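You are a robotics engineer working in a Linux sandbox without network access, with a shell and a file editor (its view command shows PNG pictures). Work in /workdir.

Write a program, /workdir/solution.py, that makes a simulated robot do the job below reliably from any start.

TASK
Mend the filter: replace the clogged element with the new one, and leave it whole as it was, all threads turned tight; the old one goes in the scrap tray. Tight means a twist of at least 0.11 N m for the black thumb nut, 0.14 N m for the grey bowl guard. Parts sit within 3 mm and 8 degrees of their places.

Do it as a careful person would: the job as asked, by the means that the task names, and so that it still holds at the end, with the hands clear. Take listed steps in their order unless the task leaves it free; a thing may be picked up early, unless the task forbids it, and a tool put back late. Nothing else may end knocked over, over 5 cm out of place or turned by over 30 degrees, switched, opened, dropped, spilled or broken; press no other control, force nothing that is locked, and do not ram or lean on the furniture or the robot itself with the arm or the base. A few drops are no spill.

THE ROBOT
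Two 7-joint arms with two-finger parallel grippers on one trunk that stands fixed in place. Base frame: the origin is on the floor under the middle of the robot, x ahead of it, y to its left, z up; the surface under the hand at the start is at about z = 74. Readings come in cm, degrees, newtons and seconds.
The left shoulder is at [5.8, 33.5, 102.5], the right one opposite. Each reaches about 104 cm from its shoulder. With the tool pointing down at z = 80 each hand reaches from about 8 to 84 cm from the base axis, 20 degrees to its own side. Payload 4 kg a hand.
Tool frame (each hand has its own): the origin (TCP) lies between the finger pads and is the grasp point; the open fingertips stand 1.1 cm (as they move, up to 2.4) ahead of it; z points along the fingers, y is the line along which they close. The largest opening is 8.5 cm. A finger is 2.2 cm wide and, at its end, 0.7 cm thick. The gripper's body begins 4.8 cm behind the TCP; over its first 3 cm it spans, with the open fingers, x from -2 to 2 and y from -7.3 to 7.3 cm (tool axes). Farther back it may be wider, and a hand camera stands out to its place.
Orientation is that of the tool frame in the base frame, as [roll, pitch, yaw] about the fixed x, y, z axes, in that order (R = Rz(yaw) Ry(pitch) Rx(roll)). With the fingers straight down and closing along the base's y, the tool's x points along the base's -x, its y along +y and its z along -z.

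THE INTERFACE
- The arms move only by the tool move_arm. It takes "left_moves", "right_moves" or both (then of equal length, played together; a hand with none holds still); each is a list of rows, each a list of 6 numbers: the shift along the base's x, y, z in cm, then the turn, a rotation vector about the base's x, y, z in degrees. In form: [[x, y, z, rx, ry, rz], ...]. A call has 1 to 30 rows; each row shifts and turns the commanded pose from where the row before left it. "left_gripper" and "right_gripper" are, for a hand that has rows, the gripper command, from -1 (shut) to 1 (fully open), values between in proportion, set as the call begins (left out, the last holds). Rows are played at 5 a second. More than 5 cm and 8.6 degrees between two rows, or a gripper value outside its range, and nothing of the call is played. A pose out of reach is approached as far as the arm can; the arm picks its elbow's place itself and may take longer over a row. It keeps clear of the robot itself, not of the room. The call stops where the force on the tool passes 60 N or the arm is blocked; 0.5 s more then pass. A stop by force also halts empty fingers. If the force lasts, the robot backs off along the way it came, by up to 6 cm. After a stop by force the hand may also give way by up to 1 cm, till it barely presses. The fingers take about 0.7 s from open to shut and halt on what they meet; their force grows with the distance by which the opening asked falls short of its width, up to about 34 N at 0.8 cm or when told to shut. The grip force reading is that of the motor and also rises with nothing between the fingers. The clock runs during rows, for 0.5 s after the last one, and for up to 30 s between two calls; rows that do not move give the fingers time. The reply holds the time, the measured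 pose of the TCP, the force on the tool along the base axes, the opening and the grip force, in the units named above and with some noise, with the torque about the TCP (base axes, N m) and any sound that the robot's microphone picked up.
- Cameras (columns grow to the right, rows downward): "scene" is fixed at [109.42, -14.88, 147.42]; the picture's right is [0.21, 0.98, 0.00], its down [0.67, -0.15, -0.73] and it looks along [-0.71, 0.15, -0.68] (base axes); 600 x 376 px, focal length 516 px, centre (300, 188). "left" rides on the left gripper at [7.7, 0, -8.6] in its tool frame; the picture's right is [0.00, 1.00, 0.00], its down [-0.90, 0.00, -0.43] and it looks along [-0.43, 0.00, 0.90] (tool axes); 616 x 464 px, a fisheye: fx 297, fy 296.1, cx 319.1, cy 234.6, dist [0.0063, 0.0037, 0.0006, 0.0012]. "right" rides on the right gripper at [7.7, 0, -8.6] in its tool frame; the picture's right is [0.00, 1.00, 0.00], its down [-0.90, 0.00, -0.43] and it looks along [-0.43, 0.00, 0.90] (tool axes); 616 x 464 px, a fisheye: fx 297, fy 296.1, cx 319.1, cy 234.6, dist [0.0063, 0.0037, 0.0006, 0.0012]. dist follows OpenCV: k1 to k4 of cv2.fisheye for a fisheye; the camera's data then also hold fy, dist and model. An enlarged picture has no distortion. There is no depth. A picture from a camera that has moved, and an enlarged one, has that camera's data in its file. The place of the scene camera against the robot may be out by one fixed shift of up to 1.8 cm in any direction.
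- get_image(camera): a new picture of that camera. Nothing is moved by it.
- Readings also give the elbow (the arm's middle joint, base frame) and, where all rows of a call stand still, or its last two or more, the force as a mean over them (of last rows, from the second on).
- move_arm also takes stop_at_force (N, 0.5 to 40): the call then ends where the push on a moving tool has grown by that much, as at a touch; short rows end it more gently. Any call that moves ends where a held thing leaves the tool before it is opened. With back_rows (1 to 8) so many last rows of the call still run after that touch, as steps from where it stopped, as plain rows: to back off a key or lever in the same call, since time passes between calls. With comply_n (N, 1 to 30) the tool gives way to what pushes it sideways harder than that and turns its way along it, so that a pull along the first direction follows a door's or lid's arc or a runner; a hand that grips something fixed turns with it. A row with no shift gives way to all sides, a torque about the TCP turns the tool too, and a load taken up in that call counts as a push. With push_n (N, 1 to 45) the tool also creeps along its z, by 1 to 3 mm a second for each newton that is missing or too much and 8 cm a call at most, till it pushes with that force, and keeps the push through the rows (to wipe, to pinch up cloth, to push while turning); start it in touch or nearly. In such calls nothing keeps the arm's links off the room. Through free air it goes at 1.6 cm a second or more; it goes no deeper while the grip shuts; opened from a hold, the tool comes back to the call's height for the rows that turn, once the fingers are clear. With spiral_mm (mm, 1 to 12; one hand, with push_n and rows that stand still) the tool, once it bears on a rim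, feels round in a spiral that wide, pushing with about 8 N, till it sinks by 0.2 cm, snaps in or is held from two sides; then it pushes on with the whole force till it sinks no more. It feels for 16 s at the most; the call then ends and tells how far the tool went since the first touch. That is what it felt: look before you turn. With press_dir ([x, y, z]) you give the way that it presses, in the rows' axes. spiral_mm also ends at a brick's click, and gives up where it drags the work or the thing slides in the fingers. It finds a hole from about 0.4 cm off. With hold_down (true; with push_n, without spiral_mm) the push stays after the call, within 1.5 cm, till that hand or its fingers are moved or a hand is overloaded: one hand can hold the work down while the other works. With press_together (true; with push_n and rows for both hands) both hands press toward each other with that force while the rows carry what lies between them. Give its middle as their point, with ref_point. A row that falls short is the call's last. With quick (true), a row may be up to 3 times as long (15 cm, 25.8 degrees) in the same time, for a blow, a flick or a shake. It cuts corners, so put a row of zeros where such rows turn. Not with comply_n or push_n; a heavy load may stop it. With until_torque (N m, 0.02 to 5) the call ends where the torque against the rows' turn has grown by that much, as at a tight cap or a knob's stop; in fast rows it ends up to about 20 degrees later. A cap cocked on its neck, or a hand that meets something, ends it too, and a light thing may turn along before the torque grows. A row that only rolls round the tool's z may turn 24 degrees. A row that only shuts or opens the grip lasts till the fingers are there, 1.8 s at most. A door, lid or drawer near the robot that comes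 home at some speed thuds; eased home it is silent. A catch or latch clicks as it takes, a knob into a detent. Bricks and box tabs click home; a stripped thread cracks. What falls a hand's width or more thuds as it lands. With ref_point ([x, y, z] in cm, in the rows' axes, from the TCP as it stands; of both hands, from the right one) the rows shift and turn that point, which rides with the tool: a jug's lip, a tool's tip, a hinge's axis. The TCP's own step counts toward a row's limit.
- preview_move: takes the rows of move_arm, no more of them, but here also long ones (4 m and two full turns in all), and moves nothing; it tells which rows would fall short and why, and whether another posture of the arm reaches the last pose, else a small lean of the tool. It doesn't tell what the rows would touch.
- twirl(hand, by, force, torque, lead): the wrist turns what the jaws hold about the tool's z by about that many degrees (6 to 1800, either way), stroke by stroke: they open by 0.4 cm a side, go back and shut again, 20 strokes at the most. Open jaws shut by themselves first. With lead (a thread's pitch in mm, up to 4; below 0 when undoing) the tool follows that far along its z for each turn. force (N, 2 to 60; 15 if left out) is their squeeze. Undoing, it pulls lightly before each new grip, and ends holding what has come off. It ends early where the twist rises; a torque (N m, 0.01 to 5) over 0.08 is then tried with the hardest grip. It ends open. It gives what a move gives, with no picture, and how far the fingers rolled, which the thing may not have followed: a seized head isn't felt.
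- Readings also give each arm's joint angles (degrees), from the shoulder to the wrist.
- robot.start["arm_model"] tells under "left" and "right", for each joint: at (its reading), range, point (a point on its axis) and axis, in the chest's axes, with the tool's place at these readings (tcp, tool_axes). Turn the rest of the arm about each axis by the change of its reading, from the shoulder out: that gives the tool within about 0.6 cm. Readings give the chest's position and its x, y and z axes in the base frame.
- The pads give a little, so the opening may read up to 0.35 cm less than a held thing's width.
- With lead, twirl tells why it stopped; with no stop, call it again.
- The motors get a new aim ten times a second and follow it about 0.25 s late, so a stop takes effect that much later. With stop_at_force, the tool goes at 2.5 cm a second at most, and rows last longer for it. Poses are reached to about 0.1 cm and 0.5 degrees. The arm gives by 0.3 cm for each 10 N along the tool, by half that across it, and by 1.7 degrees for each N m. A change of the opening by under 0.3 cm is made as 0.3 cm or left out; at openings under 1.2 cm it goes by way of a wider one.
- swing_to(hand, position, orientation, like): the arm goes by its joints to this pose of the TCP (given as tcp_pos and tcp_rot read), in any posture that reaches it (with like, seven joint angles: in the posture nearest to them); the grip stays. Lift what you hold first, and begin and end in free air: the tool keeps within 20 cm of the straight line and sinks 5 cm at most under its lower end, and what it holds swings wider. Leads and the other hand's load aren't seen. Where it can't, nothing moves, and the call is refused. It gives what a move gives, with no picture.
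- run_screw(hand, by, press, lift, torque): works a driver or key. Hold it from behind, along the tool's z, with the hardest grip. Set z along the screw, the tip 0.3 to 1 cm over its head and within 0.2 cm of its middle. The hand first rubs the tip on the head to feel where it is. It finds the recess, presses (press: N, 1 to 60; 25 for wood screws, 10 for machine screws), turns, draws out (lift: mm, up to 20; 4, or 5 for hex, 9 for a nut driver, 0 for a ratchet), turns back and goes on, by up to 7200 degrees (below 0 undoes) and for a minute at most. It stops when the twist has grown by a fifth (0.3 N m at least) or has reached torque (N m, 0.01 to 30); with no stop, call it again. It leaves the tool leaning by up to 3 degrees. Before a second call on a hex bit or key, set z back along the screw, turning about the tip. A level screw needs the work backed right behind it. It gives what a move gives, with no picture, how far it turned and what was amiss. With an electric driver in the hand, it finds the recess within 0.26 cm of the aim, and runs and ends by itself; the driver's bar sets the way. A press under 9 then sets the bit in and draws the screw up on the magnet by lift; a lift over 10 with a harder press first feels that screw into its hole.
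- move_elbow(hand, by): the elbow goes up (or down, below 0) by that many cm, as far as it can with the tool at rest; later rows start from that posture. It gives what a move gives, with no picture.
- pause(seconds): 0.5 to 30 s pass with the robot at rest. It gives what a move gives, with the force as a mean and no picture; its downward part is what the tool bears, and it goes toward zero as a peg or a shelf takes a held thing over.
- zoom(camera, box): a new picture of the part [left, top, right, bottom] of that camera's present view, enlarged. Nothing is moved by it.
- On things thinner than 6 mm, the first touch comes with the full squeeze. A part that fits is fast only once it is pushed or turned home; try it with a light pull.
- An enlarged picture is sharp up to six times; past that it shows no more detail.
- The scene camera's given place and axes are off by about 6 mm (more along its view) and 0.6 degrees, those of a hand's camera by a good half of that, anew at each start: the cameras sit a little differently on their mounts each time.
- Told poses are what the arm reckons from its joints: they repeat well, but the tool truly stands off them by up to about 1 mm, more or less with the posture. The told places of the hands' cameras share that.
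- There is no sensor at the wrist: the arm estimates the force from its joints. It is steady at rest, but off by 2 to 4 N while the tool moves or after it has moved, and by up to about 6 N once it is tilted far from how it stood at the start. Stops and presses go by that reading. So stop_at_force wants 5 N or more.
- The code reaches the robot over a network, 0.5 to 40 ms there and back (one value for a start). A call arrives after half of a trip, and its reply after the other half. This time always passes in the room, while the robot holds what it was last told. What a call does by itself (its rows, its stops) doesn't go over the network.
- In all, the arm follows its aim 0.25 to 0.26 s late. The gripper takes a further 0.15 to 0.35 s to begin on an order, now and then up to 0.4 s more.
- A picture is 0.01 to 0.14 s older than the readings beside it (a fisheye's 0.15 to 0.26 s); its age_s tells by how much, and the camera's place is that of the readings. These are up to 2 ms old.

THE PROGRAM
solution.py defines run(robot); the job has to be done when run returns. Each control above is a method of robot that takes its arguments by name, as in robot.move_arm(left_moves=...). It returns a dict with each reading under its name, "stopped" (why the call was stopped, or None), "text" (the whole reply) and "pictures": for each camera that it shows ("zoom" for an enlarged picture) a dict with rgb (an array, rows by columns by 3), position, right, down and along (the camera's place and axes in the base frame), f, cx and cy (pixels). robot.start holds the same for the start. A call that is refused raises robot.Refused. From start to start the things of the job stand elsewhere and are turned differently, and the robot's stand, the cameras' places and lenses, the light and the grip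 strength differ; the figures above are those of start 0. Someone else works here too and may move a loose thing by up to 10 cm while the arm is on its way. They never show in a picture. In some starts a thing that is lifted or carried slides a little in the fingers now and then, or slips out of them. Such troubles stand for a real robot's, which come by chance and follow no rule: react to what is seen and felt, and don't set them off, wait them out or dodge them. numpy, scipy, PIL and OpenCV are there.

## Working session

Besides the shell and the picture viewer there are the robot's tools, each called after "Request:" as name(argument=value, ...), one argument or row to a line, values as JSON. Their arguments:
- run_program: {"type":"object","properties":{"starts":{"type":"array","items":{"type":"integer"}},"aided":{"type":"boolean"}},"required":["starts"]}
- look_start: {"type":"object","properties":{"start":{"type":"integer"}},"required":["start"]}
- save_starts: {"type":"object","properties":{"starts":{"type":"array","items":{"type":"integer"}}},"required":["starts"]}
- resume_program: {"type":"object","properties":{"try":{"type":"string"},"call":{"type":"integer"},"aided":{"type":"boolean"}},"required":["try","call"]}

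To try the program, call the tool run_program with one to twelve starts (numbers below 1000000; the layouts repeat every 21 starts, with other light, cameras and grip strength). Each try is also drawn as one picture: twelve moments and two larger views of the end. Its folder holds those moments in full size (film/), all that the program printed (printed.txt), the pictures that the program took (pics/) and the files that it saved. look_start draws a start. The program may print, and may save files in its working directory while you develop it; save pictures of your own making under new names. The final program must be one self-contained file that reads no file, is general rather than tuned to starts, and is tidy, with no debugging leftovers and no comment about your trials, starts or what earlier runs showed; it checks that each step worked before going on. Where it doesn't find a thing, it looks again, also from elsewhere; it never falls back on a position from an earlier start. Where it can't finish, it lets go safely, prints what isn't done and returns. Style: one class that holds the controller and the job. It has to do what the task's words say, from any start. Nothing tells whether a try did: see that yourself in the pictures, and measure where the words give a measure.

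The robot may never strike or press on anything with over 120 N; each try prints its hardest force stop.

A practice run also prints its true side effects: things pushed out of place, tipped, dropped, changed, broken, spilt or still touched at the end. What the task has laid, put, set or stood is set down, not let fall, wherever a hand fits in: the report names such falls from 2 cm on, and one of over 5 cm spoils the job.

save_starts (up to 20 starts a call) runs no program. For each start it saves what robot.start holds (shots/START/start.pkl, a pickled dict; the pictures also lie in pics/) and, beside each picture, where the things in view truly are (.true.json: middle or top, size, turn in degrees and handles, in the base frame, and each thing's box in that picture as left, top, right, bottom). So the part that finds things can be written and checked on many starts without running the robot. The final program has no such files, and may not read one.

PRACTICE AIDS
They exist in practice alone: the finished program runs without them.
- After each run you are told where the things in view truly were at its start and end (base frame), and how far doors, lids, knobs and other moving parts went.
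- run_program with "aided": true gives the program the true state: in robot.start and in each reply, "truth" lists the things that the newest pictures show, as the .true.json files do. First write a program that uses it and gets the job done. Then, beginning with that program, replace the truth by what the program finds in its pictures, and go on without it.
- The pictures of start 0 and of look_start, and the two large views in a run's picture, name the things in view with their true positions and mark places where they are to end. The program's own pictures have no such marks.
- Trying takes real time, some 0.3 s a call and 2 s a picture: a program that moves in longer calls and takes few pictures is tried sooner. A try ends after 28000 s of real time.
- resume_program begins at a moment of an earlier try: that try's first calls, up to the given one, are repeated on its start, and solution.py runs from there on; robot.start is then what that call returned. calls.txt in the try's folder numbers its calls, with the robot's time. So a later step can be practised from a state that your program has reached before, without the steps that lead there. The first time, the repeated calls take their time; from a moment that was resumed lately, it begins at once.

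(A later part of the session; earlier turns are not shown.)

```bash
cd /workdir; sed -n 1,420p solution.py
```

```text
"""Replaces the clogged element of an air filter, using the right arm and its hand camera.

Lengths are in cm and angles in degrees, in the base frame. A part's place is the middle
of its foot. The hand's posture is a yaw and a tilt about the closing line, which thus
stays level. Parts are found by the circular edges of their tops.
"""
from collections import namedtuple
from contextlib import suppress
from functools import partial

import cv2
import numpy as np
from scipy import ndimage
from scipy.optimize import least_squares
from scipy.spatial.transform import Rotation

UP = np.array([0.0, 0.0, 1.0])
STILL = [0.0] * 6

# body: (radius, from, to) of the cylinders that it is made of; width: between the fingers;
# grip: height of the TCP over the foot; seat: height of the foot over the bench when fitted;
# over: height of what it is fitted over; rings: (radius, height) of its top's edges, holes with
# a radius below 0; face: radii of the top between which it has the colour given by red (level)
# and blue (share of red); thread: (pitch, turns, torque to aim at).
Part = namedtuple('Part', 'name radius height body width grip seat over rings face red blue thread')
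GUARD = Part('bowl guard', 2.8, 7.8, ((2.8, 0, 1.4), (2.38, 1.4, 7.8)), 4.76, 6.8, 4.76, 13.4,
             ((2.38, 7.8), (-1.14, 7.8)), (1.4, 2.1), (35, 256), (0.35, 1.25), (0.2, 2, 0.24))
COVER = Part('filter cover', 2.0, 8.8, ((2.0, 0, 7.6), (0.43, 7.6, 8.8)), 3.96, 6.6, 4.6, 11.1,
             ((1.955, 7.6), (0.43, 8.8)), (0.9, 1.7), (70, 256), (0.2, 0.95), None)
NUT = Part('thumb nut', 1.15, 1.2, ((1.13, 0, 1.2),), 2.24, 2.55, 9.9, 10.8,
           ((1.11, 1.21),), (0.45, 0.9), (0, 160), (0.3, 1.4), (0.1, 6, 0.18))
BAFFLE = Part('baffle', 1.55, 0.9, ((1.55, 0, 0.9),), 3.05, 2.5, 9.0, 10.8,
              ((1.55, 0.84),), (0.6, 1.3), (10, 220), (0.92, 5.0), None)
NEW = Part('new element', 1.25, 3.2, ((1.23, 0, 3.2),), 2.46, 3.4, 5.8, 10.8,
           ((1.218, 3.2), (-0.852, 3.2)), (0.9, 1.18), (110, 256), (0.48, 1.2), None)
OLD = NEW._replace(name='clogged element', red=(30, 240), blue=(0.2, 0.62))

NOMINAL_BENCH = 74.0
TRAY_SIDES, TRAY_FLOOR, TRAY_HEIGHT = (9.7, 11.7), 0.4, 2.8
FINGER_REACH = 2.4      # from the TCP to the tips of nearly shut fingers
FINGER_WIDTH = 2.2
WRIST_LENGTH = 31.0     # from the wrist's middle to the TCP
ARM_REACH = 72.3        # from the shoulder to the wrist's middle
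YAW_RANGE = 135         # either way from the arm's heading
TURNS = range(-YAW_RANGE, YAW_RANGE + 1, 15)
SIDE_TURNS = (45, 60, 75, 90, 105, 120)     # those at which the hand can lie nearly level
STROKE = 245            # one turn of the wrist on a thread
CLUTCH = 2.0            # squeeze times width at which the fingers slip at about 0.3 N m
TRAVEL_HEIGHT = 17.0    # of the empty hand over the bench
LOOK_HEIGHT = 4.5       # of the TCP over a part for a close look
SEATED = 0.3
ATTEMPTS = 12
MAP_CELLS, MAP_STEP = 76, 0.5
SURVEY_POINTS = ((46, -11), (48, -1), (44, 12), (46, -26), (34, -6))


def tool_axes(yaw, tilt):
    """The tool frame with its x toward yaw and the fingers tilted that way from straight down."""
    return Rotation.from_euler('ZXY', [yaw, 180, tilt], degrees=True).as_matrix()


def is_unwieldy(tilt):
    """Whether the hand leans too far to be swung about freely."""
    return not -12 < tilt < 45


def at(point, height):
    """The point at that height over or under another."""
    return np.array([point[0], point[1], height], float)


def level(bearing):
    """The level unit vector with that bearing."""
    return np.array([np.cos(np.radians(bearing)), np.sin(np.radians(bearing)), 0])


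def apart(a, b):
    """The level distance between points, or arrays of points."""
    return np.linalg.norm(np.asarray(a)[..., :2] - np.asarray(b)[..., :2], axis=-1)


def project(pic, points):
    """Pixel coordinates of points in a pinhole or fisheye picture."""
    rays = points - pic['position']
    x, y, z = rays @ pic['right'], rays @ pic['down'], rays @ pic['along']
    if pic.get('model') == 'fisheye':
        side = np.hypot(x, y) + 1e-9
        angle = np.arctan2(side, z)
        gain = angle * np.polyval([*pic['dist'][::-1], 1], angle ** 2) / side
    else:
        gain = 1 / z
    return pic['cx'] + pic['f'] * gain * x, pic['cy'] + pic.get('fy', pic['f']) * gain * y


def sample(pic, points):
    """The colours that a picture shows at a 2-D array of points."""
    columns, rows = (np.float32(c - 0.5) for c in project(pic, points))
    return cv2.remap(np.float32(pic['rgb']), columns, rows, cv2.INTER_LINEAR)


def grid(centre, cells, step):
    """A level square of points, reaching so many cells from its centre."""
    x, y = np.mgrid[-cells:cells + 1, -cells:cells + 1] * step
    return centre + np.stack([x, y, np.zeros_like(x)], -1)


def edge_field(plan, noise):
    """Edges as cosine and sine of twice their normal's angle, of length 1 where they are clear."""
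    gx, gy = np.gradient(cv2.GaussianBlur(np.log(plan + 20), (0, 0), 0.8), axis=(0, 1))
    energy = (gx * gx + gy * gy).sum(-1) + noise ** 2
    return np.dstack([(gx * gx - gy * gy).sum(-1) / energy, (2 * gx * gy).sum(-1) / energy])


def has_colour(part, colour):
    red, blue = colour[..., 0], colour[..., 2] / (colour[..., 0] + 1)
    return (part.red[0] <= red) & (red <= part.red[1]) & (part.blue[0] <= blue) & (blue <= part.blue[1])


def ring_scores(pic, part, centre, cells, step, scale=1.0):
    """How well (up to 1) the part, standing at each point of a grid, fits in edges and colour."""
    margin = int(part.radius * scale / step) + 3
    x, y = np.mgrid[-margin:margin + 1, -margin:margin + 1]
    distance, twice = np.hypot(x, y) * step / scale, 2 * np.arctan2(y, x)
    plans = [sample(pic, grid(centre + h * UP, cells + margin, step)) for _, h in part.rings]
    scores = 0
    for (radius, _), plan in zip(part.rings, plans):
        band = np.exp(-((distance - abs(radius)) / step) ** 2)
        template = np.dstack([band * np.cos(twice), band * np.sin(twice)]) / band.sum()
        scores += cv2.matchTemplate(np.float32(edge_field(plan, 0.04)), np.float32(template), cv2.TM_CCORR)
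    face = np.float32((distance >= part.face[0]) & (distance <= part.face[1]))
    colour = cv2.filter2D(plans[0], -1, face / face.sum())[margin:-margin, margin:-margin]
    return scores / len(part.rings) * has_colour(part, colour)


def outline(part, eyes):
    """The outline of a part lying along x, as each eye sees it on the level of the part's axis.

    Yields its pieces as complex numbers from the part's middle, one row for each eye.
    """
    x, y, z = eyes.T[..., None]
    facing = np.arctan2(y, z)
    pieces = [(radius, np.linspace(low, high, int(8 * (high - low) / part.height) + 3) - part.height / 2,
               facing + sign * np.arccos(radius / np.hypot(y, z)))
              for radius, low, high in part.body for sign in (-1, 1)]
    for radius, end in ((part.body[0][0], -part.height / 2), (part.body[-1][0], part.height / 2)):
        pieces.append((radius, end, facing + np.pi * (x / end > 1) + np.linspace(-1.2, 1.2, 7)))
    for radius, along, angle in pieces:
        gain = z / (z - radius * np.cos(angle))
        yield x + (along - x) * gain + 1j * (y + (radius * np.sin(angle) - y) * gain)


def match_lying(pic, part, middles, bearings, step, noise=0.04):
    """The score (up to 1), middle and bearing of the lying pose that fits the edges best."""
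    centre = (middles.min(0) + middles.max(0)) / 2
    cells = int((abs(middles - centre).max() + part.height + part.radius) / step)
    plan = sample(pic, grid(centre, cells, step))
    edges = edge_field(plan, noise) @ [1, -1j]
    offsets = (middles - centre) @ [[1], [1j], [0]]
    colours = cv2.blur(plan, [int(min(2 * part.radius, part.height) / step / 2)] * 2)
    coloured = has_colour(part, colours[tuple(np.int32((middles - centre).T[:2] / step + cells + 0.5))])
    matches = []
    for bearing in bearings:
        fits = []
        for piece in outline(part, Rotation.from_euler('z', -bearing, degrees=True).apply(pic['position'] - middles)):
            piece = (offsets + piece * np.exp(1j * np.radians(bearing))) / step
            run, spots = np.diff(piece), (piece[:, 1:] + piece[:, :-1]) / 2
            index = tuple(np.clip(np.int32(c + cells + 0.5), 0, 2 * cells) for c in (spots.real, spots.imag))
            fits.append(-(edges[index] * run / run.conj()).real)
        matches.append((*best_of(np.hstack(fits).mean(1) * coloured, middles), bearing))
    return max(matches, key=lambda match: match[0])


def best_of(scores, points):
    index = np.unravel_index(scores.argmax(), scores.shape)
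    return scores[index], points[index]


def fit_rings(pic, part, foot, scale):
    """Refines a part's place and apparent scale; also gives the share of its outline that fits."""
    away = foot - pic['position']
    angles = np.arctan2(away[1], away[0]) + np.linspace(-1.85, 1.85, 75)
    outward = np.stack([np.cos(angles), np.sin(angles), 0 * angles], -1)
    across = np.linspace(-0.3, 0.3, 61)
    change = np.array([0, 0, scale - 1.0])
    for window in (0.22, 0.1, 0.05):
        terms, shifts, weights = [], [], []
        for radius, height in part.rings:
            term = np.c_[outward[:, :2], np.full(len(angles), radius)]
            radii = radius + (term @ change)[:, None] + across
            profile = np.log(sample(pic, foot + height * UP + outward[:, None] * radii[..., None]) + 20)
            slope = np.linalg.norm(np.gradient(cv2.GaussianBlur(profile, (9, 1), 1.5), axis=1), axis=-1)
            edge = np.arange(len(angles)), (slope * np.exp(-0.5 * (across / window) ** 2)).argmax(1)
            terms.append(term)
            shifts.append(radii[edge] - radius)
            weights.append(slope[edge] / (slope[edge] + 0.01))
        terms, shifts, weights = map(np.concatenate, (terms, shifts, weights))
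        for tolerance in window / np.array([1, 2, 3, 3]):
            weighted = terms.T * weights / (1 + ((shifts - terms @ change) / tolerance) ** 2) ** 2
            change = np.linalg.solve(weighted @ terms + 1e-3 * np.eye(3), weighted @ shifts)
    support = np.mean(weights * (abs(shifts - terms @ change) < 0.03))
    return foot + at(change, 0), 1 + change[2], support


def locate(pic, part, near, reach=1.8):
    """The place of a part that stands near a point, its distance taken from its size; or None."""
    step = 0.08
    cells = int(reach / step)
    points = grid(near, cells, step)
    matches = [(*best_of(ring_scores(pic, part, near, cells, step, scale), points), scale)
               for scale in (0.92, 0.96, 1.0, 1.04, 1.08)]
    score, foot, scale = max(matches, key=lambda match: match[0])
    if score < 0.55:
        return None
    foot, scale, support = fit_rings(pic, part, foot, scale)
    if support < 0.4:
        return None
    top = part.rings[0][1] * UP
    return pic['position'] + (foot + top - pic['position']) / scale - top


def is_red(plan):
    red, green, blue = np.moveaxis(plan, -1, 0)
    return (green - blue < 0.29 * (red - blue)) & (blue < 0.6 * red) & (red > 60)


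def turn_between(before, after):
    return Rotation.from_matrix(after @ before.T).as_rotvec(degrees=True)


def hand_spheres(opening):
    """The hand, its camera and the wrist as rows of x, y, z and radius in the tool frame."""
    side = opening / 2
    fingers = [[0, sign * y, z, radius] for sign in (-1, 1) for y, z, radius in (
        (side + 0.2, 1.4, 1.0), (side + 0.7, -0.5, 1.3), (side + 1.4, -3, 1.6), (3.4 + side / 2, -6, 2))]
    return np.array(fingers + [[0, 0, -8.5, 4], [7.7, 0, -9.8, 2.6], [0, 0, -13, 4.5],
                               [0, 0, -20, 6.5], [0, 0, -30, 6]])


class FilterMender:
    """The arm's controller and the job. A step that goes wrong raises RuntimeError."""

    def __init__(self, robot):
        self.robot = robot
        self.state = robot.start
        self.shoulder = (np.array(self.state['chest position'])
                         + np.array(self.state['arm_model']['right']['point'][1]) @ self.state['chest axes'])
        self.adopt_pose()
        camera = self.state['pictures']['right']
        # The hand camera in the tool frame, and the small turn by which its mount is off.
        self.lens = dict(camera, position=(camera['position'] - self.tcp) @ self.axes,
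                         **{k: camera[k] @ self.axes for k in ('right', 'down', 'along')})
        self.lens_turn = np.zeros(3)
        self.bench = NOMINAL_BENCH
        self.axis = None            # the point of the bench under the filter's middle
        self.tray = None            # the point of the bench under the tray's middle
        self.tray_rim = None
        self.cells = None           # a grid of points on the bench round the filter
        self.room = None            # for each cell, how far the bench round it is bare
        self.ground = None          # for each cell, whether a loose part may be there
        self.fixtures = None        # columns that stand for the things not to be touched
        self.places = {}            # where each loose part was last known to be
        self.fitted = [OLD, BAFFLE, NUT, COVER, GUARD]
        self.mistakes = []          # sightings that a close look disproved
        self.setbacks = 0           # in finding or reaching a part; after each, less is asked for
        self.bumps = []             # columns where the fingers met something
        self.held = None
        self.girth = 0.0            # of the held part between the fingers
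        self.hold = np.zeros(3)     # the point on which the held part is to rest, in the tool frame
        self.hold_tilt = 0.0        # the hand's tilt at which it rests on that point

    # ---- Arm ----

    @property
    def tcp(self):
        return np.array(self.state['right_tcp_pos'], float)

    @property
    def axes(self):
        return Rotation.from_euler('xyz', self.state['right_tcp_rot'], degrees=True).as_matrix()

    @property
    def foot(self):
        return self.tcp + self.axes @ self.hold

    def heading(self, point):
        """The bearing of a point from the shoulder."""
        return np.degrees(np.arctan2(point[1] - self.shoulder[1], point[0] - self.shoulder[0]))

    def handy_yaw(self, point):
        """The yaw nearest to the present one that the wrist can take at a point."""
        return np.clip(self.yaw, self.heading(point) - YAW_RANGE, self.heading(point) + YAW_RANGE)

    def reaches(self, point, yaw, tilt):
        wrist = point - WRIST_LENGTH * tool_axes(yaw, tilt)[:, 2]
        return np.linalg.norm(wrist - self.shoulder) < ARM_REACH

    def adopt_pose(self):
        """Takes the measured pose as the commanded one, as the robot does after a stop."""
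        self.aim, self.aim_axes = self.tcp, self.axes
        closing = self.axes[:, 1]
        yaw = np.degrees(np.arctan2(closing[0], -closing[1]))
        rough = self.heading(self.tcp) + self.state['right_joint angles'][6]
        self.yaw = rough + (yaw - rough + 180) % 360 - 180
        self.tilt = np.degrees(np.arcsin(self.axes[2, 0]))

    def play(self, rows, **options):
        """Plays rows on the right arm; True if they ended early at a touch that was asked for."""
        stopped = None
        while rows and not stopped:
            batch, rows = np.array(rows[:30], float), rows[30:]
            self.state = self.robot.move_arm(right_moves=batch.tolist(), **options)
            stopped = self.state['stopped']
            for row in batch:
                self.aim = self.aim + row[:3]
                self.aim_axes = Rotation.from_rotvec(row[3:], degrees=True).as_matrix() @ self.aim_axes
        short = (np.linalg.norm(self.aim - self.tcp) > 1.5
                 or np.linalg.norm(turn_between(self.axes, self.aim_axes)) > 5)
        if stopped or short or 'push_n' in options:
            self.adopt_pose()
        if self.held and (self.state['right_grip_width'] < self.girth - 0.5 or 'left the tool' in (stopped or '')):
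            self.places[self.held], self.held = at(self.foot, self.bench), None
            raise RuntimeError('it slipped out of the fingers')
        if 'push_n' not in options and (stopped and 'stop_at_force' not in options or short and not stopped):
            raise RuntimeError(stopped or 'the hand does not get to its place')
        return bool(stopped)

    def rows_through(self, poses, step, turn):
        """Rows of at most so many cm and degrees that lead through poses of x, y, z, yaw and tilt."""
        askew = turn_between(tool_axes(self.yaw, self.tilt), self.aim_axes)
        lead = int(np.linalg.norm(askew) / turn + 0.9)
        path = [np.r_[self.aim, self.yaw, self.tilt]] * (lead + 1)
        for pose in poses:
            change = pose - path[-1]
            count = int(max(np.linalg.norm(change[:3]) / step, abs(change[3:]).sum() / turn)) + 1
            path += list(np.linspace(path[-1], pose, count + 1)[1:])
        frames = [Rotation.from_rotvec(askew * max(1 - index / max(lead, 1), 0), degrees=True).as_matrix()
                  @ tool_axes(*pose[3:]) for index, pose in enumerate(path)]
        return np.c_[np.diff(path, axis=0)[:, :3], list(map(turn_between, frames, frames[1:]))].tolist()

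    def follow(self, poses, step=3.0, rest=0, **options):
        rows = self.rows_through(poses, step, 7.5)
        self.yaw, self.tilt = poses[-1][3:]
        return self.play(rows + [STILL] * rest, **options)

    def move(self, point, yaw=None, tilt=None, **options):
        """Takes the TCP along a straight line, the hand turning evenly on the way."""
        pose = [*point, self.yaw if yaw is None else yaw, self.tilt if tilt is None else tilt]
        return self.follow([np.array(pose)], **options)

    def settle(self, point, yaw=None, tilt=None):
        """Works off the small difference between the measured pose and the one wanted."""
        self.yaw = self.yaw if yaw is None else yaw
        self.tilt = self.tilt if tilt is None else tilt
        wanted = tool_axes(self.yaw, self.tilt)
        for _ in range(3):
            shift, turn = point - self.tcp, turn_between(self.axes, wanted)
            if np.linalg.norm(shift) < 0.05 and np.linalg.norm(turn[:2]) < 0.3:
                break
            if np.linalg.norm(shift) > 1.5 or np.linalg.norm(turn) > 8:
                raise RuntimeError('the hand does not get to its place')
            self.play([[*shift, *turn]])
            self.aim, self.aim_axes = point, wanted

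    def roll(self, angle, rise=0.0):
        """Turns the upright hand about its own axis, anticlockwise from above."""
        count = int(abs(angle) / 23.5) + 1
        self.yaw += angle
        self.play([[0, 0, rise / count, 0, 0, angle / count]] * count)

    def stow_left_arm(self):
        shift = (np.array([24, 33, self.bench + 42]) - self.state['left_tcp_pos']) / 12
        self.state = self.robot.move_arm(left_moves=[[*shift.tolist(), 0, 0, 5]] * 12)

    def untwist(self):
        """Swings the arm into its usual posture if its shoulder is turned the other way round."""
        joints = self.state['right_joint angles']
        if joints[1] < 0:
            self.state = self.robot.swing_to(
                hand='right', position=at(self.tcp, self.bench + 36).tolist(),
                orientation=self.state['right_tcp_rot'], like=[0, -joints[1], -40, *joints[3:]])
            self.adopt_pose()

    def open_to(self, opening):
        self.play([STILL], right_gripper=float(np.clip(opening / 4.25 - 1, -1, 1)))

    def close_on(self, *widths):
        """Shuts the fingers and checks that they halt at one of these widths."""
        self.open_to(0)
        excess = self.state['right_grip_width'] - np.array(widths)
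        if excess.min() > 0.15:
            self.note_bump()
        if not any((-0.3 < excess) & (excess < 0.15)):
            raise RuntimeError('it is not between the fingers')

    def note_bump(self):
        """Notes where the fingertips are as places to keep clear of."""
        self.bumps += [[*(self.tcp + self.axes @ tip[:3])[:2], 0.2, self.tcp[2] - self.bench]
                       for tip in hand_spheres(self.state['right_grip_width'])[[0, 4]]]

    def hand_for(self, foot, yaw, tilt):
        """Where the TCP has to be for the held part to stand at foot."""
        return foot - tool_axes(yaw, tilt) @ self.hold

    def safe_height(self):
        """The height of the TCP at which hand and load clear everything on the bench."""
        return self.bench + (self.held.over + 1.3 + np.linalg.norm(self.hold) if self.held else TRAVEL_HEIGHT)

    def rise(self):
        if self.safe_height() > self.tcp[2] + 0.2:
            self.move(at(self.aim, self.safe_height()), step=1.5)

    def carrying_height(self, pose, columns):
        """The height of the TCP at which hand and load just clear what is under them."""
        axes, hand = tool_axes(*pose[3:]), hand_spheres(self.girth)
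        size = max(self.held.radius, self.held.height / 2)
        centres = np.vstack([hand[:, :3] @ axes.T, axes @ self.hold + size * UP])
        radii = np.r_[hand[:, 3], size][:, None]
        under = apart(centres[:, None] + pose[:3], columns) < radii + columns[:, 2] + 1.5
        return self.bench + 1.3 + np.max(np.maximum(columns[:, 3] * under, TRAY_HEIGHT) + radii - centres[:, 2:])
```

```bash
cd /workdir; sed -n 420,790p solution.py
```

```text
    def route(self, point, yaw, tilt, spacing):
        """The poses that lead over everything to a pose, unwieldy tilts being left off on the way."""
        start, end = np.r_[self.aim, self.yaw, self.tilt], np.r_[point, yaw, tilt]
        if apart(start, end) < 1 and abs(end - start)[3:].sum() < 10:
            return [np.r_[end[:2], max(start[2], end[2]), end[3:]], end]
        way = np.linspace(*([*pose[:4], 0 if is_unwieldy(pose[4]) else pose[4]] for pose in (start, end)),
                          int(apart(start, end) / spacing) + 2)
        way[:, 2] = np.maximum(way[:, 2], self.safe_height())
        if self.held and self.tilt == way[0, 4] and tilt == way[-1, 4]:
            columns = self.obstacles(but=self.held)
            heights = ndimage.maximum_filter1d([self.carrying_height(pose, columns) for pose in way], 3)
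            way[:, 2] = np.min([np.maximum.accumulate(heights), np.maximum.accumulate(heights[::-1])[::-1],
                                way[:, 2]], axis=0)
        count = int(max(way[0, 2] - start[2], 0) / spacing * (2 if self.held else 1)) + 2
        lift = np.linspace(start, np.r_[start[:2], max(start[2], way[0, 2]), start[3:]], count)[1:]
        return [*lift, *way, *[np.r_[way[-1, :4], tilt]] * is_unwieldy(tilt), end]

    def travel(self, point, yaw, tilt=0.0):
        self.follow(self.route(point, yaw, tilt, 2.99), rest=2)

    def can_travel(self, point, yaw, tilt):
        """Asks the robot whether its joints allow the way to a pose."""
        rows = self.rows_through(self.route(point, yaw, tilt, 12), 30, 45)
        return 'fall short' not in self.robot.preview_move(right_moves=rows)['text']

    def approach(self, point, yaw, tilt, slack=0.0):
        """Lowers the open hand round a part; a touch within slack of the end is taken for the ground."""
        if self.move(point, yaw, tilt, step=0.8, stop_at_force=9):
            if self.tcp[2] > point[2] + slack or not slack:
                self.note_bump()
                raise RuntimeError('the fingers met something')
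            point = at(point, self.tcp[2] + 0.2)
        self.settle(point)

    def sink(self, foot, yaw, tilt, beyond):
        """Lowers the held part until it is borne, at most so far beyond foot; gives the height left over."""
        self.move(self.hand_for(foot - beyond * UP, yaw, tilt), yaw, tilt, step=0.5, stop_at_force=6)
        return self.foot[2] - foot[2]

    def release(self):
        part, self.held = self.held, None
        self.places[part] = self.foot
        self.open_to(self.girth + 1.6)

    # ---- Looking ----

    def picture(self, around=None, radius=0.0):
        """The hand camera's view, whole or enlarged round a point, with its calibrated pose."""
        if around is None:
            pic = self.robot.get_image(camera='right')['pictures']['right']
        else:
            point = (around - self.tcp) @ self.axes
            half = max(40, self.lens['f'] * radius / np.linalg.norm(point - self.lens['position']))
            size = np.array(self.lens['rgb'].shape[1::-1])
            middle = np.clip(project(self.lens, point), half, size - half)
            box = [int(v) for v in (*middle - half, *middle + half)]
            pic = self.robot.zoom(camera='right', box=box)['pictures']['zoom']
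        turn = Rotation.from_rotvec(self.axes @ self.lens_turn).as_matrix()
        return dict(pic, position=self.tcp + self.axes @ self.lens['position'],
                    **{k: turn @ pic[k] for k in ('right', 'down', 'along')})

    def measure(self, part, near):
        """The place of a part from an enlarged picture taken where the hand is; or None."""
        return locate(self.picture(near + part.rings[0][1] * UP, part.radius + 1.6), part, near)

    def sight_line(self, part, foot):
        """The line of sight to a part's top, per cm of height: along it, a measure is least sure."""
        ray = foot + part.rings[0][1] * UP - self.tcp - self.axes @ self.lens['position']
        return ray / ray[2]

    def onto_level(self, part, foot, height):
        """Moves a measured place to the height at which the part stands, unless it is clearly higher."""
        if foot[2] > height + SEATED:
            return foot
        return foot + self.sight_line(part, foot) * (height - foot[2])

    def seat(self, part):
        return self.axis + part.seat * UP

    def see_on_filter(self, part):
        """The place of a part on the filter, seated or caught higher up; or None."""
        point = self.seat(part) + (part.height + LOOK_HEIGHT) * UP
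        self.open_to(part.width + 2)
        self.travel(point, self.handy_yaw(point))
        for gap in np.arange(0.3, part.over - part.seat, 2.0):
            foot = self.measure(part, self.seat(part) + gap * UP)
            if foot is None or apart(foot, self.axis) > 0.7 or foot[2] < self.seat(part)[2] - 0.5:
                continue
            if not part.thread:
                return self.onto_level(part, foot, self.seat(part)[2])
            line = self.sight_line(part, foot)
            return foot + line * ((self.axis - foot)[:2] @ line[:2]) / (line[:2] @ line[:2])
        return None

    def find_on_filter(self, part):
        """The place of a part on the filter, or None; one that may have fallen there is straightened first."""
        if part not in self.fitted and apart(self.places[part], self.axis) > 7:
            return None
        foot = self.see_on_filter(part)
        if foot is None or part not in self.fitted and foot[2] < self.seat(part)[2] + 1.5:
            with suppress(RuntimeError):
                self.straighten(part)
            foot = self.see_on_filter(part)
        return foot

    def find_filter(self):
        """Finds the guard's top where two views agree on it; gives the views."""
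        centre, cells, step = np.array([55, -5, self.bench + GUARD.seat]), 280, 0.12
        views, scores = [], []
        for point in SURVEY_POINTS:
            with suppress(RuntimeError):
                self.move(at(point, self.bench + 34), 175, -10, rest=2)
            views.append(self.picture())
            scores.append(ndimage.maximum_filter(ring_scores(views[-1], GUARD, centre, cells, step), 9))
            if len(views) > 1:
                agreed = ndimage.uniform_filter(np.sort(scores, axis=0)[-2], 5)
                score, foot = best_of(agreed, grid(centre, cells, step))
                if score > 0.5:
                    self.axis = at(foot, self.bench)
                    return views
        raise RuntimeError('the filter was not found')

    def calibrate(self):
        """Fixes the filter's axis, the bench's height and the camera's mount; gives the views.

        The camera circles the guard's top, so that the errors of its mount turn with the hand.
        """
        views, sightings = [], []
        heading, top = self.heading(self.axis), GUARD.height * UP
        self.move(at(self.axis, self.bench + 21), heading + YAW_RANGE, 0)
        for turn, height in ((135, 20), (45, 16.5), (-45, 20), (-135, 16.5)):
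            self.move(at(self.axis, self.bench + height), heading + turn, rest=2)
            views.append(self.picture())
            foot = self.measure(GUARD, self.seat(GUARD))
            if foot is not None:
                sightings.append((self.tcp, self.axes, (foot + top - self.tcp) @ self.axes))
        if len(sightings) < 3:
            raise RuntimeError('the guard could not be measured')

        def misfit(guess, height):
            shift, turn, xy = np.split(guess, [3, 6])
            terms = [shift / 0.4, turn / 0.007]
            for tcp, axes, seen in sightings:
                mount = self.lens['position']
                ray = axes @ Rotation.from_rotvec(turn).apply(seen - mount)
                miss = tcp + axes @ (mount + shift) + ray - at(xy, height)
                along = miss @ ray / (ray @ ray) * ray
                terms.append((miss - along) / 0.02 + along / 0.08)
            return np.concatenate(terms)

        def solve():
            height = self.seat(GUARD)[2] + GUARD.height
            return least_squares(misfit, np.r_[np.zeros(6), self.axis[:2]], args=(height,)).x

        self.feel_bench_height(solve()[6:])
        shift, turn, xy = np.split(solve(), [3, 6])
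        self.lens['position'], self.lens_turn = self.lens['position'] + shift, self.lens_turn + turn
        self.axis = at(xy, self.bench)
        return views

    def feel_bench_height(self, xy):
        """Touches the guard's top with both fingertips, either side of the cover's nipple."""
        tips = GUARD.seat + GUARD.height + FINGER_REACH - 0.07
        self.open_to(3.0)
        self.move(at(xy, self.aim[2]))
        if not self.move(at(xy, self.bench + tips - 2), step=0.3, stop_at_force=6):
            raise RuntimeError('the guard was not felt')
        self.play([STILL] * 3, push_n=7)
        self.bench = self.tcp[2] - tips
        self.rise()

    def find_tray(self, views, near):
        """Notes the middle and the rim of the red tray; False if no view shows it whole."""
        points = grid(at(near, self.bench + TRAY_HEIGHT), MAP_CELLS, MAP_STEP)
        found = []
        for view in views:
            labels, count = ndimage.label(ndimage.binary_opening(is_red(sample(view, points))))
            if count:
                patch = points[labels == np.bincount(labels.ravel())[1:].argmax() + 1]
                box = cv2.minAreaRect(np.float32(patch[:, :2]))
                found.append((abs(np.sort(box[1]) - TRAY_SIDES).sum(), box))
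        misfit, box = min(found, default=(np.inf, None))
        if misfit > 4:
            return False
        corners = cv2.boxPoints(box)
        self.tray = at(box[0], self.bench)
        self.tray_rim = np.linspace(corners, np.roll(corners, 1, axis=0), 12).reshape(-1, 2)
        return True

    def map_bench(self, views):
        """Marks as free what is yellowish like bare bench in any view, and guesses the height of the rest.

        What is pale is the leaflet, which leans back from its lower edge; what is dark is the floor.
        """
        self.cells = grid(self.axis, MAP_CELLS, MAP_STEP)
        radius = apart(self.cells, self.axis)
        plans = np.array([sample(view, self.cells) for view in views])
        orange, pale = (np.max([plan / (np.percentile(plan[radius < 20], 80) + 1) for plan in shade], axis=0)
                        for shade in (plans[..., 1] - plans[..., 2], plans[..., 1]))
        free = ndimage.binary_opening(ndimage.median_filter(orange, 3) > 0.74, iterations=2)
        free |= apart(self.cells, self.places[NEW]) < 2
        surely = ndimage.median_filter(np.minimum(orange, pale), 5) > 0.8
        self.room = ndimage.distance_transform_edt(free & surely) * MAP_STEP
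        free |= (apart(self.cells, self.tray) < 8) & (radius > 5)
        inside = ndimage.distance_transform_edt(~free) * MAP_STEP
        leaflet = ndimage.uniform_filter(np.float32(~free & (pale > 0.85)), 21) > 0.15
        heights = np.select([radius < 5, radius < 9, leaflet], [4.8, 2.0, np.minimum(2.2 * inside, 27)])
        columns = np.dstack([self.cells[..., :2], np.full_like(heights, 0.4), heights])
        self.fixtures = columns[::2, ::2][(~free & (heights > 0))[::2, ::2]]
        self.ground = (inside < 2) | (radius < 9)

    def may_hold(self, part, points):
        """Which points are on or near bare bench and not known to hold something else."""
        possible = apart(points, self.axis) > 3 + 0.7 * part.radius
        if self.ground is not None:
            index = (points[..., :2] - self.axis[:2]) / MAP_STEP + MAP_CELLS
            possible &= ndimage.map_coordinates(self.ground, np.moveaxis(index, -1, 0), order=0)
        for other, place in self.places.items():
            if other is not part:
                possible &= apart(points, place) > other.radius + 0.3
        return possible

    def promising(self, part, points):
        """Which points may hold a part and were not looked at in vain."""
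        possible = self.may_hold(part, points)
        for place in self.mistakes:
            possible &= apart(points, place) > max(part.radius, 1.5)
        return possible

    def spot(self, part, views, near):
        """The likeliest place of a part that stands on the bench within sight; or None."""
        centre, cells, step = at(near, self.bench), 250, 0.12
        points = grid(centre, cells, step)
        scores = np.max([ring_scores(view, part, centre, cells, step) for view in views], axis=0)
        score, foot = best_of(scores * self.promising(part, points), points)
        return foot if score > (0.55 if part in (GUARD, COVER) else 0.72) else None

    def spot_lying(self, part, view, near):
        """The likeliest place of a part that lies on its side within sight; or None."""
        step = 0.25 if part.height > 5 else 0.15
        points = grid(at(near, self.bench + part.radius), int(22 / step), step)
        orange = sample(view, points) @ [0, 1, -1]
        local = ndimage.uniform_filter(orange, int(1.2 * min(part.radius, part.height / 2) / step))
        middles = points[self.promising(part, points) & (local < 0.7 * np.percentile(orange, 85))]
        if not len(middles):
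            return None
        bearings = np.arange(0, 180 * len(part.body), 2 / step)
        score, middle, _ = match_lying(view, part, middles, bearings, 0.15, noise=0.02)
        return middle if score > (0.5 if part.height > 5 else 0.7) else None

    def inspect(self, part, near):
        """The middle and the axis of a part, from a look straight down on it; or None."""
        def hand_at(yaw, tilt):
            return at(near - tool_axes(yaw, tilt) @ self.lens['position'], self.bench + TRAVEL_HEIGHT)

        posture = next(self.suitable_postures(part, hand_at, self.postures(near), -0.5), None)
        if posture is None:
            return None
        self.travel(hand_at(*posture), *posture)
        pic = self.picture(at(near, self.bench + part.radius), part.height / 2 + part.radius + 2.5)
        middles = grid(at(near, self.bench + part.radius), 20 if part.height > 5 else 13, 0.15).reshape(-1, 3)
        _, middle, bearing = match_lying(pic, part, middles, np.arange(0, 360, 5), 0.12)
        middles = grid(middle, 6, 0.04).reshape(-1, 3)
        lying, middle, bearing = match_lying(pic, part, middles, bearing + np.arange(-8, 9), 0.06)
        foot, standing = locate(pic, part, at(near, self.bench)), 0
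        if foot is not None and -1.4 < foot[2] - self.bench < 1.8:
            standing = ring_scores(pic, part, foot, 2, 0.06).max()
        leniency = 0.05 * min(self.setbacks, 2)
        if standing > max(lying, 0.66 - leniency):
            return at(foot, max(foot[2], self.bench) + part.height / 2), UP
        return (middle, level(bearing)) if lying + leniency > (0.7 if part.height > 5 else 0.8) else None

    def guesses(self, part):
        """Yields places where a part may be: first where it was last, then what the views suggest."""
        near = self.places[part]
        if self.promising(part, near[None])[0]:
            yield near
        for view in self.look_around(near):
            below = self.tcp
            for spot in [partial(self.spot, part, [view], below), partial(self.spot_lying, part, view, below)] * 2:
                guess = spot()
                if guess is not None:
                    yield guess
                    self.mistakes.append(guess)

    def search(self, part):
        """Finds a part that may have fallen or been moved; gives its middle and its axis."""
        self.open_to(part.width + 1.6)
        for guess in self.guesses(part):
            pose = self.inspect(part, guess)
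            if pose is not None and apart(pose[0], guess) > 1.3:
                pose = self.inspect(part, pose[0])
            if pose is not None and self.may_hold(part, pose[0][None])[0]:
                self.places[part] = at(pose[0], self.bench)
                return pose
        self.mistakes, self.setbacks = [], self.setbacks + 1
        raise RuntimeError('it was not found')

    def look_around(self, near):
        """Yields views of the bench, first from over a point, then from elsewhere."""
        stations = [(near, None), (near, -100), (near, 100)]
        if self.room is not None:
            for bearing in (180, 270, 0, 90, 225, 315):
                cost = apart(self.cells, self.axis + 17 * level(bearing)) + 100 * (self.room <= 3)
                stations.append((best_of(-cost, self.cells)[1], 0))
        for point, turn in stations:
            point = at(point, self.bench + 19)
            while not self.reaches(point, 0, 0):
                point += at(self.shoulder - point, 0) * 0.02
            self.travel(point, self.handy_yaw(point) if turn is None else self.heading(point) + turn)
            yield self.picture()

    def survey(self):
        """Finds the filter, the new element and the tray, and maps the bench between them."""
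        self.untwist()
        views = self.find_filter() + self.calibrate()
        more_views = self.look_around(self.axis)
        while True:
            foot = self.spot(NEW, views, self.axis)
            if foot is not None and self.find_tray(views, self.axis):
                self.places[NEW] = foot
                return self.map_bench(views)
            views.append(next(more_views, None))
            if views[-1] is None:
                raise RuntimeError('the new element or the tray was not found')

    # ---- Planning ----

    def obstacles(self, but):
        """What is on the bench, but for one part, as columns: rows of x, y, radius and height."""
        columns = [[*self.axis[:2], 2.6, 6.0], [*self.axis[:2], 0.4, 10.8]]
        columns += [[*self.axis[:2], p.radius, p.seat + p.height] for p in self.fitted if p is not but]
        columns += [[*place[:2], p.radius, p.height] for p, place in self.places.items() if p is not but]
        columns += [[*point, 0.3, TRAY_HEIGHT] for point in self.tray_rim]
        return np.vstack([self.fixtures, columns + self.bumps])

    def grip_point(self, part, foot, yaw, tilt):
        """The TCP for a grip with the ends of the fingers, which keep above the part's foot."""
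        height = part.grip - 2 + 0.9 * abs(np.sin(np.radians(tilt)))
        return foot + height * UP - 2 * tool_axes(yaw, tilt)[:, 2]

    def postures(self, point, turns=TURNS, tilts=range(0, 36, 7)):
        """Postures of the hand near a point as rows of yaw, tilt and cost."""
        return [(self.heading(point) + turn, tilt, 0.06 * tilt) for turn in turns for tilt in tilts]

    def suitable_postures(self, part, hand_at, postures, room):
        """Yields yaws and tilts, the best first, that leave so much room, the TCP being hand_at(yaw, tilt)."""
        columns = self.obstacles(but=part)
        spheres = hand_spheres(part.width + 1.6)
        rated = []
        for yaw, tilt, cost in postures:
            point = hand_at(yaw, tilt)
            centres = point + spheres[:, :3] @ tool_axes(yaw, tilt).T
            near = columns[apart(columns, centres[-3]) < 25]
            beside = np.maximum(apart(centres[:, None], near) - near[:, 2], 0)
            above = np.maximum(centres[:, None, 2] - self.bench - near[:, 3], 0)
            clearance = (np.hypot(beside, above) - spheres[:, 3:]).min(initial=2)
            carried = at(point, self.bench + part.over + part.grip + 1.3)
            if clearance > room and self.reaches(point, yaw, tilt) and self.reaches(carried, yaw, tilt):
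                rated.append((cost + (0.006 if self.held else 0.001) * abs(yaw - self.yaw) - clearance, yaw, tilt))
        for _, yaw, tilt in sorted(rated)[:12]:
            if self.can_travel(hand_at(yaw, tilt), yaw, tilt):
                yield yaw, tilt

    def best_posture(self, part, hand_at, postures):
        for posture in self.suitable_postures(part, hand_at, postures, -1.0 - 0.5 * min(self.setbacks, 3)):
            return posture
        self.setbacks += 1
        raise RuntimeError('the hand cannot get at it')
```

```bash
cd /workdir; sed -n 790,1118p solution.py
```

```text
    def free_places(self, part):
        """Yields places for a part, first those near the filter that leave room round everything."""
        tall = part.height > 5
        cost = apart(self.cells, self.axis) + 8 * np.maximum(part.radius + 3.5 - self.room, 0)
        neighbours = [(self.axis, 13 if tall else 11), (self.tray, 14 if tall else 11)]
        neighbours += [(place, 11.5 if tall or p.height > 5 else 8)
                       for p, place in self.places.items() if p is not part]
        for place, distance in neighbours:
            cost += 6 * np.maximum(distance - apart(self.cells, place), 0)
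        cost[(self.room < part.radius + 1) | (apart(self.cells, self.shoulder) > 67)] = np.inf
        while np.isfinite(cost).any():
            place = best_of(-cost, self.cells)[1]
            yield place
            cost[(apart(self.cells, place) < 2) | (self.room == 0)] = np.inf

    # ---- Handling ----

    def take_hold(self, part, foot, tilt):
        """Notes a part as held; the fingers have centred it along their closing line."""
        self.held, self.girth = part, self.state['right_grip_width']
        self.hold, self.hold_tilt = (foot - self.tcp) @ self.axes * [1, 0, 1], tilt
        self.places.pop(part, None)
        self.mistakes, self.setbacks = [], 0
        if part in self.fitted:
            self.fitted.remove(part)

    def pick(self, part):
        """Finds a part on the bench and grips it upright."""
        foot = self.stand_up(part)
        yaw, tilt = self.best_posture(part, partial(self.grip_point, part, foot), self.postures(foot))
        above = foot + (part.height + LOOK_HEIGHT) * UP
        self.travel(above, yaw, tilt)
        seen = self.measure(part, foot)
        if seen is None or abs(seen[2] - foot[2]) > 1:
            seen = self.stand_up(part)      # it has been moved, or is hidden from this side
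            if apart(seen, foot) > 0.5:
                raise RuntimeError('it is no longer where it was seen')
            self.travel(above, yaw, tilt)
        self.places[part] = seen = self.onto_level(part, seen, self.bench)
        self.move(at(self.grip_point(part, seen, yaw, tilt), self.aim[2]))
        self.approach(self.grip_point(part, seen, yaw, tilt), yaw, tilt)
        self.close_on(part.width)
        self.take_hold(part, seen, tilt)

    def set_down(self, place, yaw, tilt):
        """Sets the held part down by touch; False if it stays in hand as it was not borne where expected."""
        part = self.held
        self.travel(self.hand_for(place + 2.5 * UP, yaw, tilt), yaw, tilt)
        gap = self.sink(place, yaw, tilt, 3)
        if gap > 1.2:
            gap = self.sink(place, yaw, tilt, 3)
        if gap > -2.7:
            self.hold = self.hold - gap * UP @ self.axes    # it may have slid in the fingers
        if not -2.7 < gap < 1.2:
            self.room[apart(self.cells, place) < 4] = 0
            return False
        self.release()
        self.move(at(self.aim, max(self.aim[2], place[2] + part.height) + LOOK_HEIGHT), rest=2)
        return True

    def park(self, turns=TURNS):
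        """Sets the held part down at a free place of the bench."""
        for place in self.free_places(self.held):
            postures = self.postures(place, SIDE_TURNS if self.hold_tilt > 45 else turns, [self.hold_tilt])
            posture = next(self.suitable_postures(self.held, partial(self.hand_for, place), postures, 1.0), None)
            if posture and self.set_down(place, *posture):
                return
        raise RuntimeError('there is no free place on the bench')

    def check_standing(self, part):
        if self.measure(part, self.places[part]) is None:
            raise RuntimeError('it is not standing where it was set down')

    def turn_over(self, part, middle, axis):
        """Stands a lying part on its foot, or else lays it where that is easier."""
        bumped = sum(apart(bump, middle) < 8 for bump in self.bumps) // 2
        grip = middle + (1 - 0.7 * (bumped % 3)) * max(part.rings[0][1] - part.height / 2 - 1.5, 0) * axis

        def hand_at(yaw, tilt):
            lean = np.radians(tilt)
            depth = (grip[2] - self.bench - 0.15 - FINGER_WIDTH / 2 * abs(np.sin(lean))) / np.cos(lean)
            upward = 0.4 * level(yaw) * (tilt < 0 and part.height < 5)
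            return grip + upward + (min(depth, 1.4) - FINGER_REACH) * tool_axes(yaw, tilt)[:, 2]

        heading, postures = self.heading(middle), []
        for quarter in range(0, 4, 2 if part.height > 5 else 1):
            turn = (np.degrees(np.arctan2(axis[1], axis[0])) + 90 * quarter - heading + 180) % 360 - 180
            if -105 < turn < 150 and (quarter == 0 or quarter == 2 and len(part.body) == 1):
                postures += [(heading + turn, tilt, 0.03 * (tilt + 30)) for tilt in (-30, -20)]
            if -135 < turn < 150:
                postures += [(heading + turn, tilt, 1.3 + 0.02 * tilt + 0.2 * (quarter % 2))
                             for tilt in (0, 14, 28, 42)]
        yaw, tilt = self.best_posture(part, hand_at, postures)
        widths = [part.width] if part.height > 5 else [part.width, part.height]
        self.open_to(max(widths) + 1.6)
        self.travel(hand_at(yaw, tilt) + (2 * part.radius + 1) * UP, yaw, tilt)
        self.approach(hand_at(yaw, tilt), yaw, tilt, slack=1.0)
        self.mistakes.append(middle)
        self.close_on(*widths)
        if tilt < 0:
            self.take_hold(part, middle - part.height / 2 * level(yaw), 60)
        else:
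            self.take_hold(part, middle - part.radius * UP, tilt)
            self.room[apart(self.cells, middle) < 4] = 0
        self.park((-90, -75, -60, 90, 105, 120) if abs(self.girth - part.width) < 0.3 else TURNS)

    def stand_up(self, part):
        """Finds a part that is off the filter and sees to it that it stands; gives its place."""
        for _ in range(5):
            middle, axis = self.search(part)
            if axis[2]:
                return middle - part.height / 2 * UP
            self.turn_over(part, middle, axis)
        raise RuntimeError('it does not come to stand')

    def straighten(self, part):
        """Pinches a part that may be cocked on the filter from two sides."""
        point = self.seat(part) + (part.grip + 0.2) * UP
        for turn in (45, -45):
            self.open_to(part.width + 3.2)
            self.travel(point + LOOK_HEIGHT * UP, self.heading(point) + turn)
            self.approach(point, self.yaw, 0)
            self.open_to(part.width - 0.5)
        self.open_to(part.width + 2)

    def turn_nut_round(self):
        """Takes the nut off the stem with the hand tilted one way and sets it down tilted the other way."""
        foot = self.seat(NUT)

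        def hand_at(yaw, tilt):
            return foot + 1.3 * UP + (0.5 - FINGER_REACH) * tool_axes(yaw, tilt)[:, 2]

        yaw, tilt = self.best_posture(NUT, hand_at, self.postures(foot, TURNS, [-60]))
        self.open_to(NUT.width + 1.6)
        self.travel(hand_at(yaw, tilt) + 2.5 * UP, yaw, tilt)
        self.approach(hand_at(yaw, tilt), yaw, tilt, slack=0.5)
        self.close_on(NUT.width)
        if not self.is_loose():
            raise RuntimeError('it is caught on its thread')
        self.take_hold(NUT, at(foot, self.tcp[2] - 0.75) - 1.2 * level(yaw), 65)
        self.park()

    def is_loose(self):
        """Whether a light pull lifts what the fingers grip; if not, the hand goes back."""
        before = self.tcp[2]
        self.play([[0, 0, 0.12, 0, 0, 0]] * 3 + [STILL] * 2)
        if self.tcp[2] - before > 0.22 and self.state['right_force'][2] > -3.5:
            return True
        self.play([[0, 0, -0.12, 0, 0, 0]] * 3)
        return False

    def unscrew(self, part, foot):
        """Turns a part anticlockwise, stroke by stroke, until a light pull lifts it."""
        pitch, turns, _ = part.thread
        point = at(self.axis, foot[2] + part.grip)
        to_go = turns * 360 if foot[2] < self.seat(part)[2] + SEATED else 0
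        highest = self.seat(part)[2] + part.grip + pitch * turns + 0.05
        yaw = self.heading(point) - STROKE / 2
        self.roll(yaw - self.yaw)
        self.approach(point, yaw, 0)
        for _ in range(int(turns * 360 / STROKE) + 5):
            self.close_on(part.width)
            rise = np.clip(highest - point[2], 0, pitch * STROKE / 360)
            self.roll(STROKE, rise)
            point, to_go = point + rise * UP, to_go - STROKE
            if to_go < 0 and self.is_loose():
                return
            self.open_to(part.width + 1.2)
            self.roll(-STROKE)
            self.settle(point)
        raise RuntimeError('it does not come off its thread')

    def lift_off(self, part, foot):
        """Takes a part that is at foot off the filter."""
        gap = foot[2] - self.seat(part)[2]
        if part.thread and gap < part.thread[0] * part.thread[1] + SEATED:
            self.unscrew(part, foot)
            foot = self.tcp - part.grip * UP
        else:
            self.approach(foot + part.grip * UP, self.yaw, 0)
            self.close_on(part.width)
        self.take_hold(part, foot, 0)

    def insert(self):
        """Lowers the held part onto the filter, feeling for the way in where it catches."""
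        part, tilt = self.held, self.hold_tilt
        yaw = self.yaw if tilt else self.handy_yaw(self.axis)
        rest = self.seat(part) + (part.thread[0] * part.thread[1] if part.thread else 0) * UP
        above = self.hand_for(at(rest, self.bench + part.over + 1.3), yaw, tilt)
        self.travel(above, yaw, tilt)
        self.settle(above)
        gap = self.sink(rest, yaw, tilt, 0.9)
        for width in (2, 3, 4):
            if gap < 0.15:
                break
            self.play([STILL] * 2, push_n=8, spiral_mm=width, press_dir=[0, 0, -1])
            gap = self.foot[2] - rest[2]
        if gap > 0.8:
            raise RuntimeError('it does not go in')
        self.release()

    def nip_up(self, part):
        """Turns a seated part on until the fingers slip, which is surer than the wrist's feel for torque."""
        self.open_to(part.width - CLUTCH / part.width)
        self.roll(-45)

    def tighten(self, part, foot):
        """Runs a part down its thread and turns it until the wrist feels the torque."""
        pitch, turns, torque = part.thread
        lowest = self.seat(part)[2] + part.grip
        angle = 360 * np.clip((foot[2] - self.seat(part)[2]) / pitch + 1, 0.5, turns) - 50
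        strokes = int(angle / STROKE) + 1
        stroke = angle / strokes
        point = at(self.axis, lowest + pitch * (angle + 50) / 360)
        yaw = self.heading(point) + STROKE / 2
        self.roll(yaw - self.yaw)
        self.approach(point, yaw, 0)
        for _ in range(strokes):
            self.close_on(part.width)
            self.roll(-stroke, -pitch * stroke / 360 - 0.08)
            point = point - pitch * stroke / 360 * UP
            self.open_to(part.width + 1.2)
            self.roll(stroke)
            self.settle(point)
        self.roll(-STROKE / 3)
        self.settle(point)
        for _ in range(4):
            self.state = self.robot.twirl(hand='right', by=360, force=30, torque=torque, lead=10 * pitch)
            self.adopt_pose()
            seated = 'rose to the torque' in (self.state['stopped'] or '')
            self.settle(at(self.axis, lowest), tilt=0)
            if seated:
                return self.nip_up(part)
        if part is NUT:
            self.turn_nut_round()
        raise RuntimeError('it does not get tight, as when it is upside down')

    # ---- The job ----

    def get(self, part):
        """Takes a part in hand, from the filter or from the bench."""
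        foot = self.find_on_filter(part)
        if foot is not None:
            return self.lift_off(part, foot)
        self.places.setdefault(part, self.axis)
        self.pick(part)

    def take_off(self, part):
        """Takes a part off the filter and stands it on the bench."""
        self.get(part)
        self.park()
        self.check_standing(part)

    def look_for_tray(self):
        if not any(self.find_tray([view], self.tray) for view in self.look_around(self.tray)):
            raise RuntimeError('the tray was not found')

    def scrap(self, part):
        """Takes a part off the filter and stands it in the tray."""
        self.look_for_tray()
        self.get(part)
        place = self.tray + TRAY_FLOOR * UP
        if not self.set_down(place, *self.best_posture(part, partial(self.hand_for, place), self.postures(place))):
            raise RuntimeError('it does not come to rest in the tray')
        self.check_standing(part)
        self.look_for_tray()
        if apart(self.places[part], self.tray) > 3.5:
            raise RuntimeError('it is not in the tray')

    def put_on(self, part):
        """Fits a part, tightens it if it has a thread, and looks that it is seated."""
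        slack = SEATED + (part.thread[0] * part.thread[1] if part.thread else 0)
        foot = self.find_on_filter(part)
        if foot is None or not part.thread or foot[2] > self.seat(part)[2] + slack:
            if foot is None:
                self.pick(part)
            else:
                self.lift_off(part, foot)
            self.insert()
            foot = self.see_on_filter(part)
        if part.thread and foot is not None and foot[2] < self.seat(part)[2] + slack:
            self.tighten(part, foot)
            foot = self.see_on_filter(part)
        if foot is None or foot[2] > self.seat(part)[2] + SEATED or apart(foot, self.axis) > 0.4:
            raise RuntimeError('it is not seated')
        self.places.pop(part)
        self.fitted.append(part)

    def get_clear(self):
        """Sets down whatever is held and takes the open hand up and away."""
        if self.held:
            self.park()
        if self.state['right_grip_width'] < 7.5:
            self.open_to(self.state['right_grip_width'] + 2)
        self.rise()

    def withdraw(self):
        self.get_clear()
        self.move(self.aim + at(self.shoulder - self.aim, 0) * 0.15 + 12 * UP)

    def persist(self, task, step):
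        """Tries a step until it works, getting clear after each failure; False if it never does."""
        for attempt in range(ATTEMPTS):
            try:
                if attempt:
                    self.get_clear()
                step()
                return True
            except (RuntimeError, self.robot.Refused) as trouble:
                print(f'Trying to {task}: {trouble}.')
        return False

    def run(self):
        steps = [('stow the left arm', self.stow_left_arm), ('survey the bench', self.survey)]
        steps += [(f'take off the {p.name}', partial(self.take_off, p)) for p in (GUARD, COVER, NUT, BAFFLE)]
        steps += [(f'scrap the {OLD.name}', partial(self.scrap, OLD))]
        steps += [(f'fit the {p.name}', partial(self.put_on, p)) for p in (NEW, BAFFLE, NUT, COVER, GUARD)]
        while steps and self.persist(*steps[0]):
            steps.pop(0)
        self.persist('withdraw', self.withdraw)
        if steps:
            print('Not done:', ', '.join(task for task, _ in steps) + '.')
        else:
            print('Done: the new element is in, the threads are tight, the old element is in the tray.')


def run(robot):
    FilterMender(robot).run()
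```

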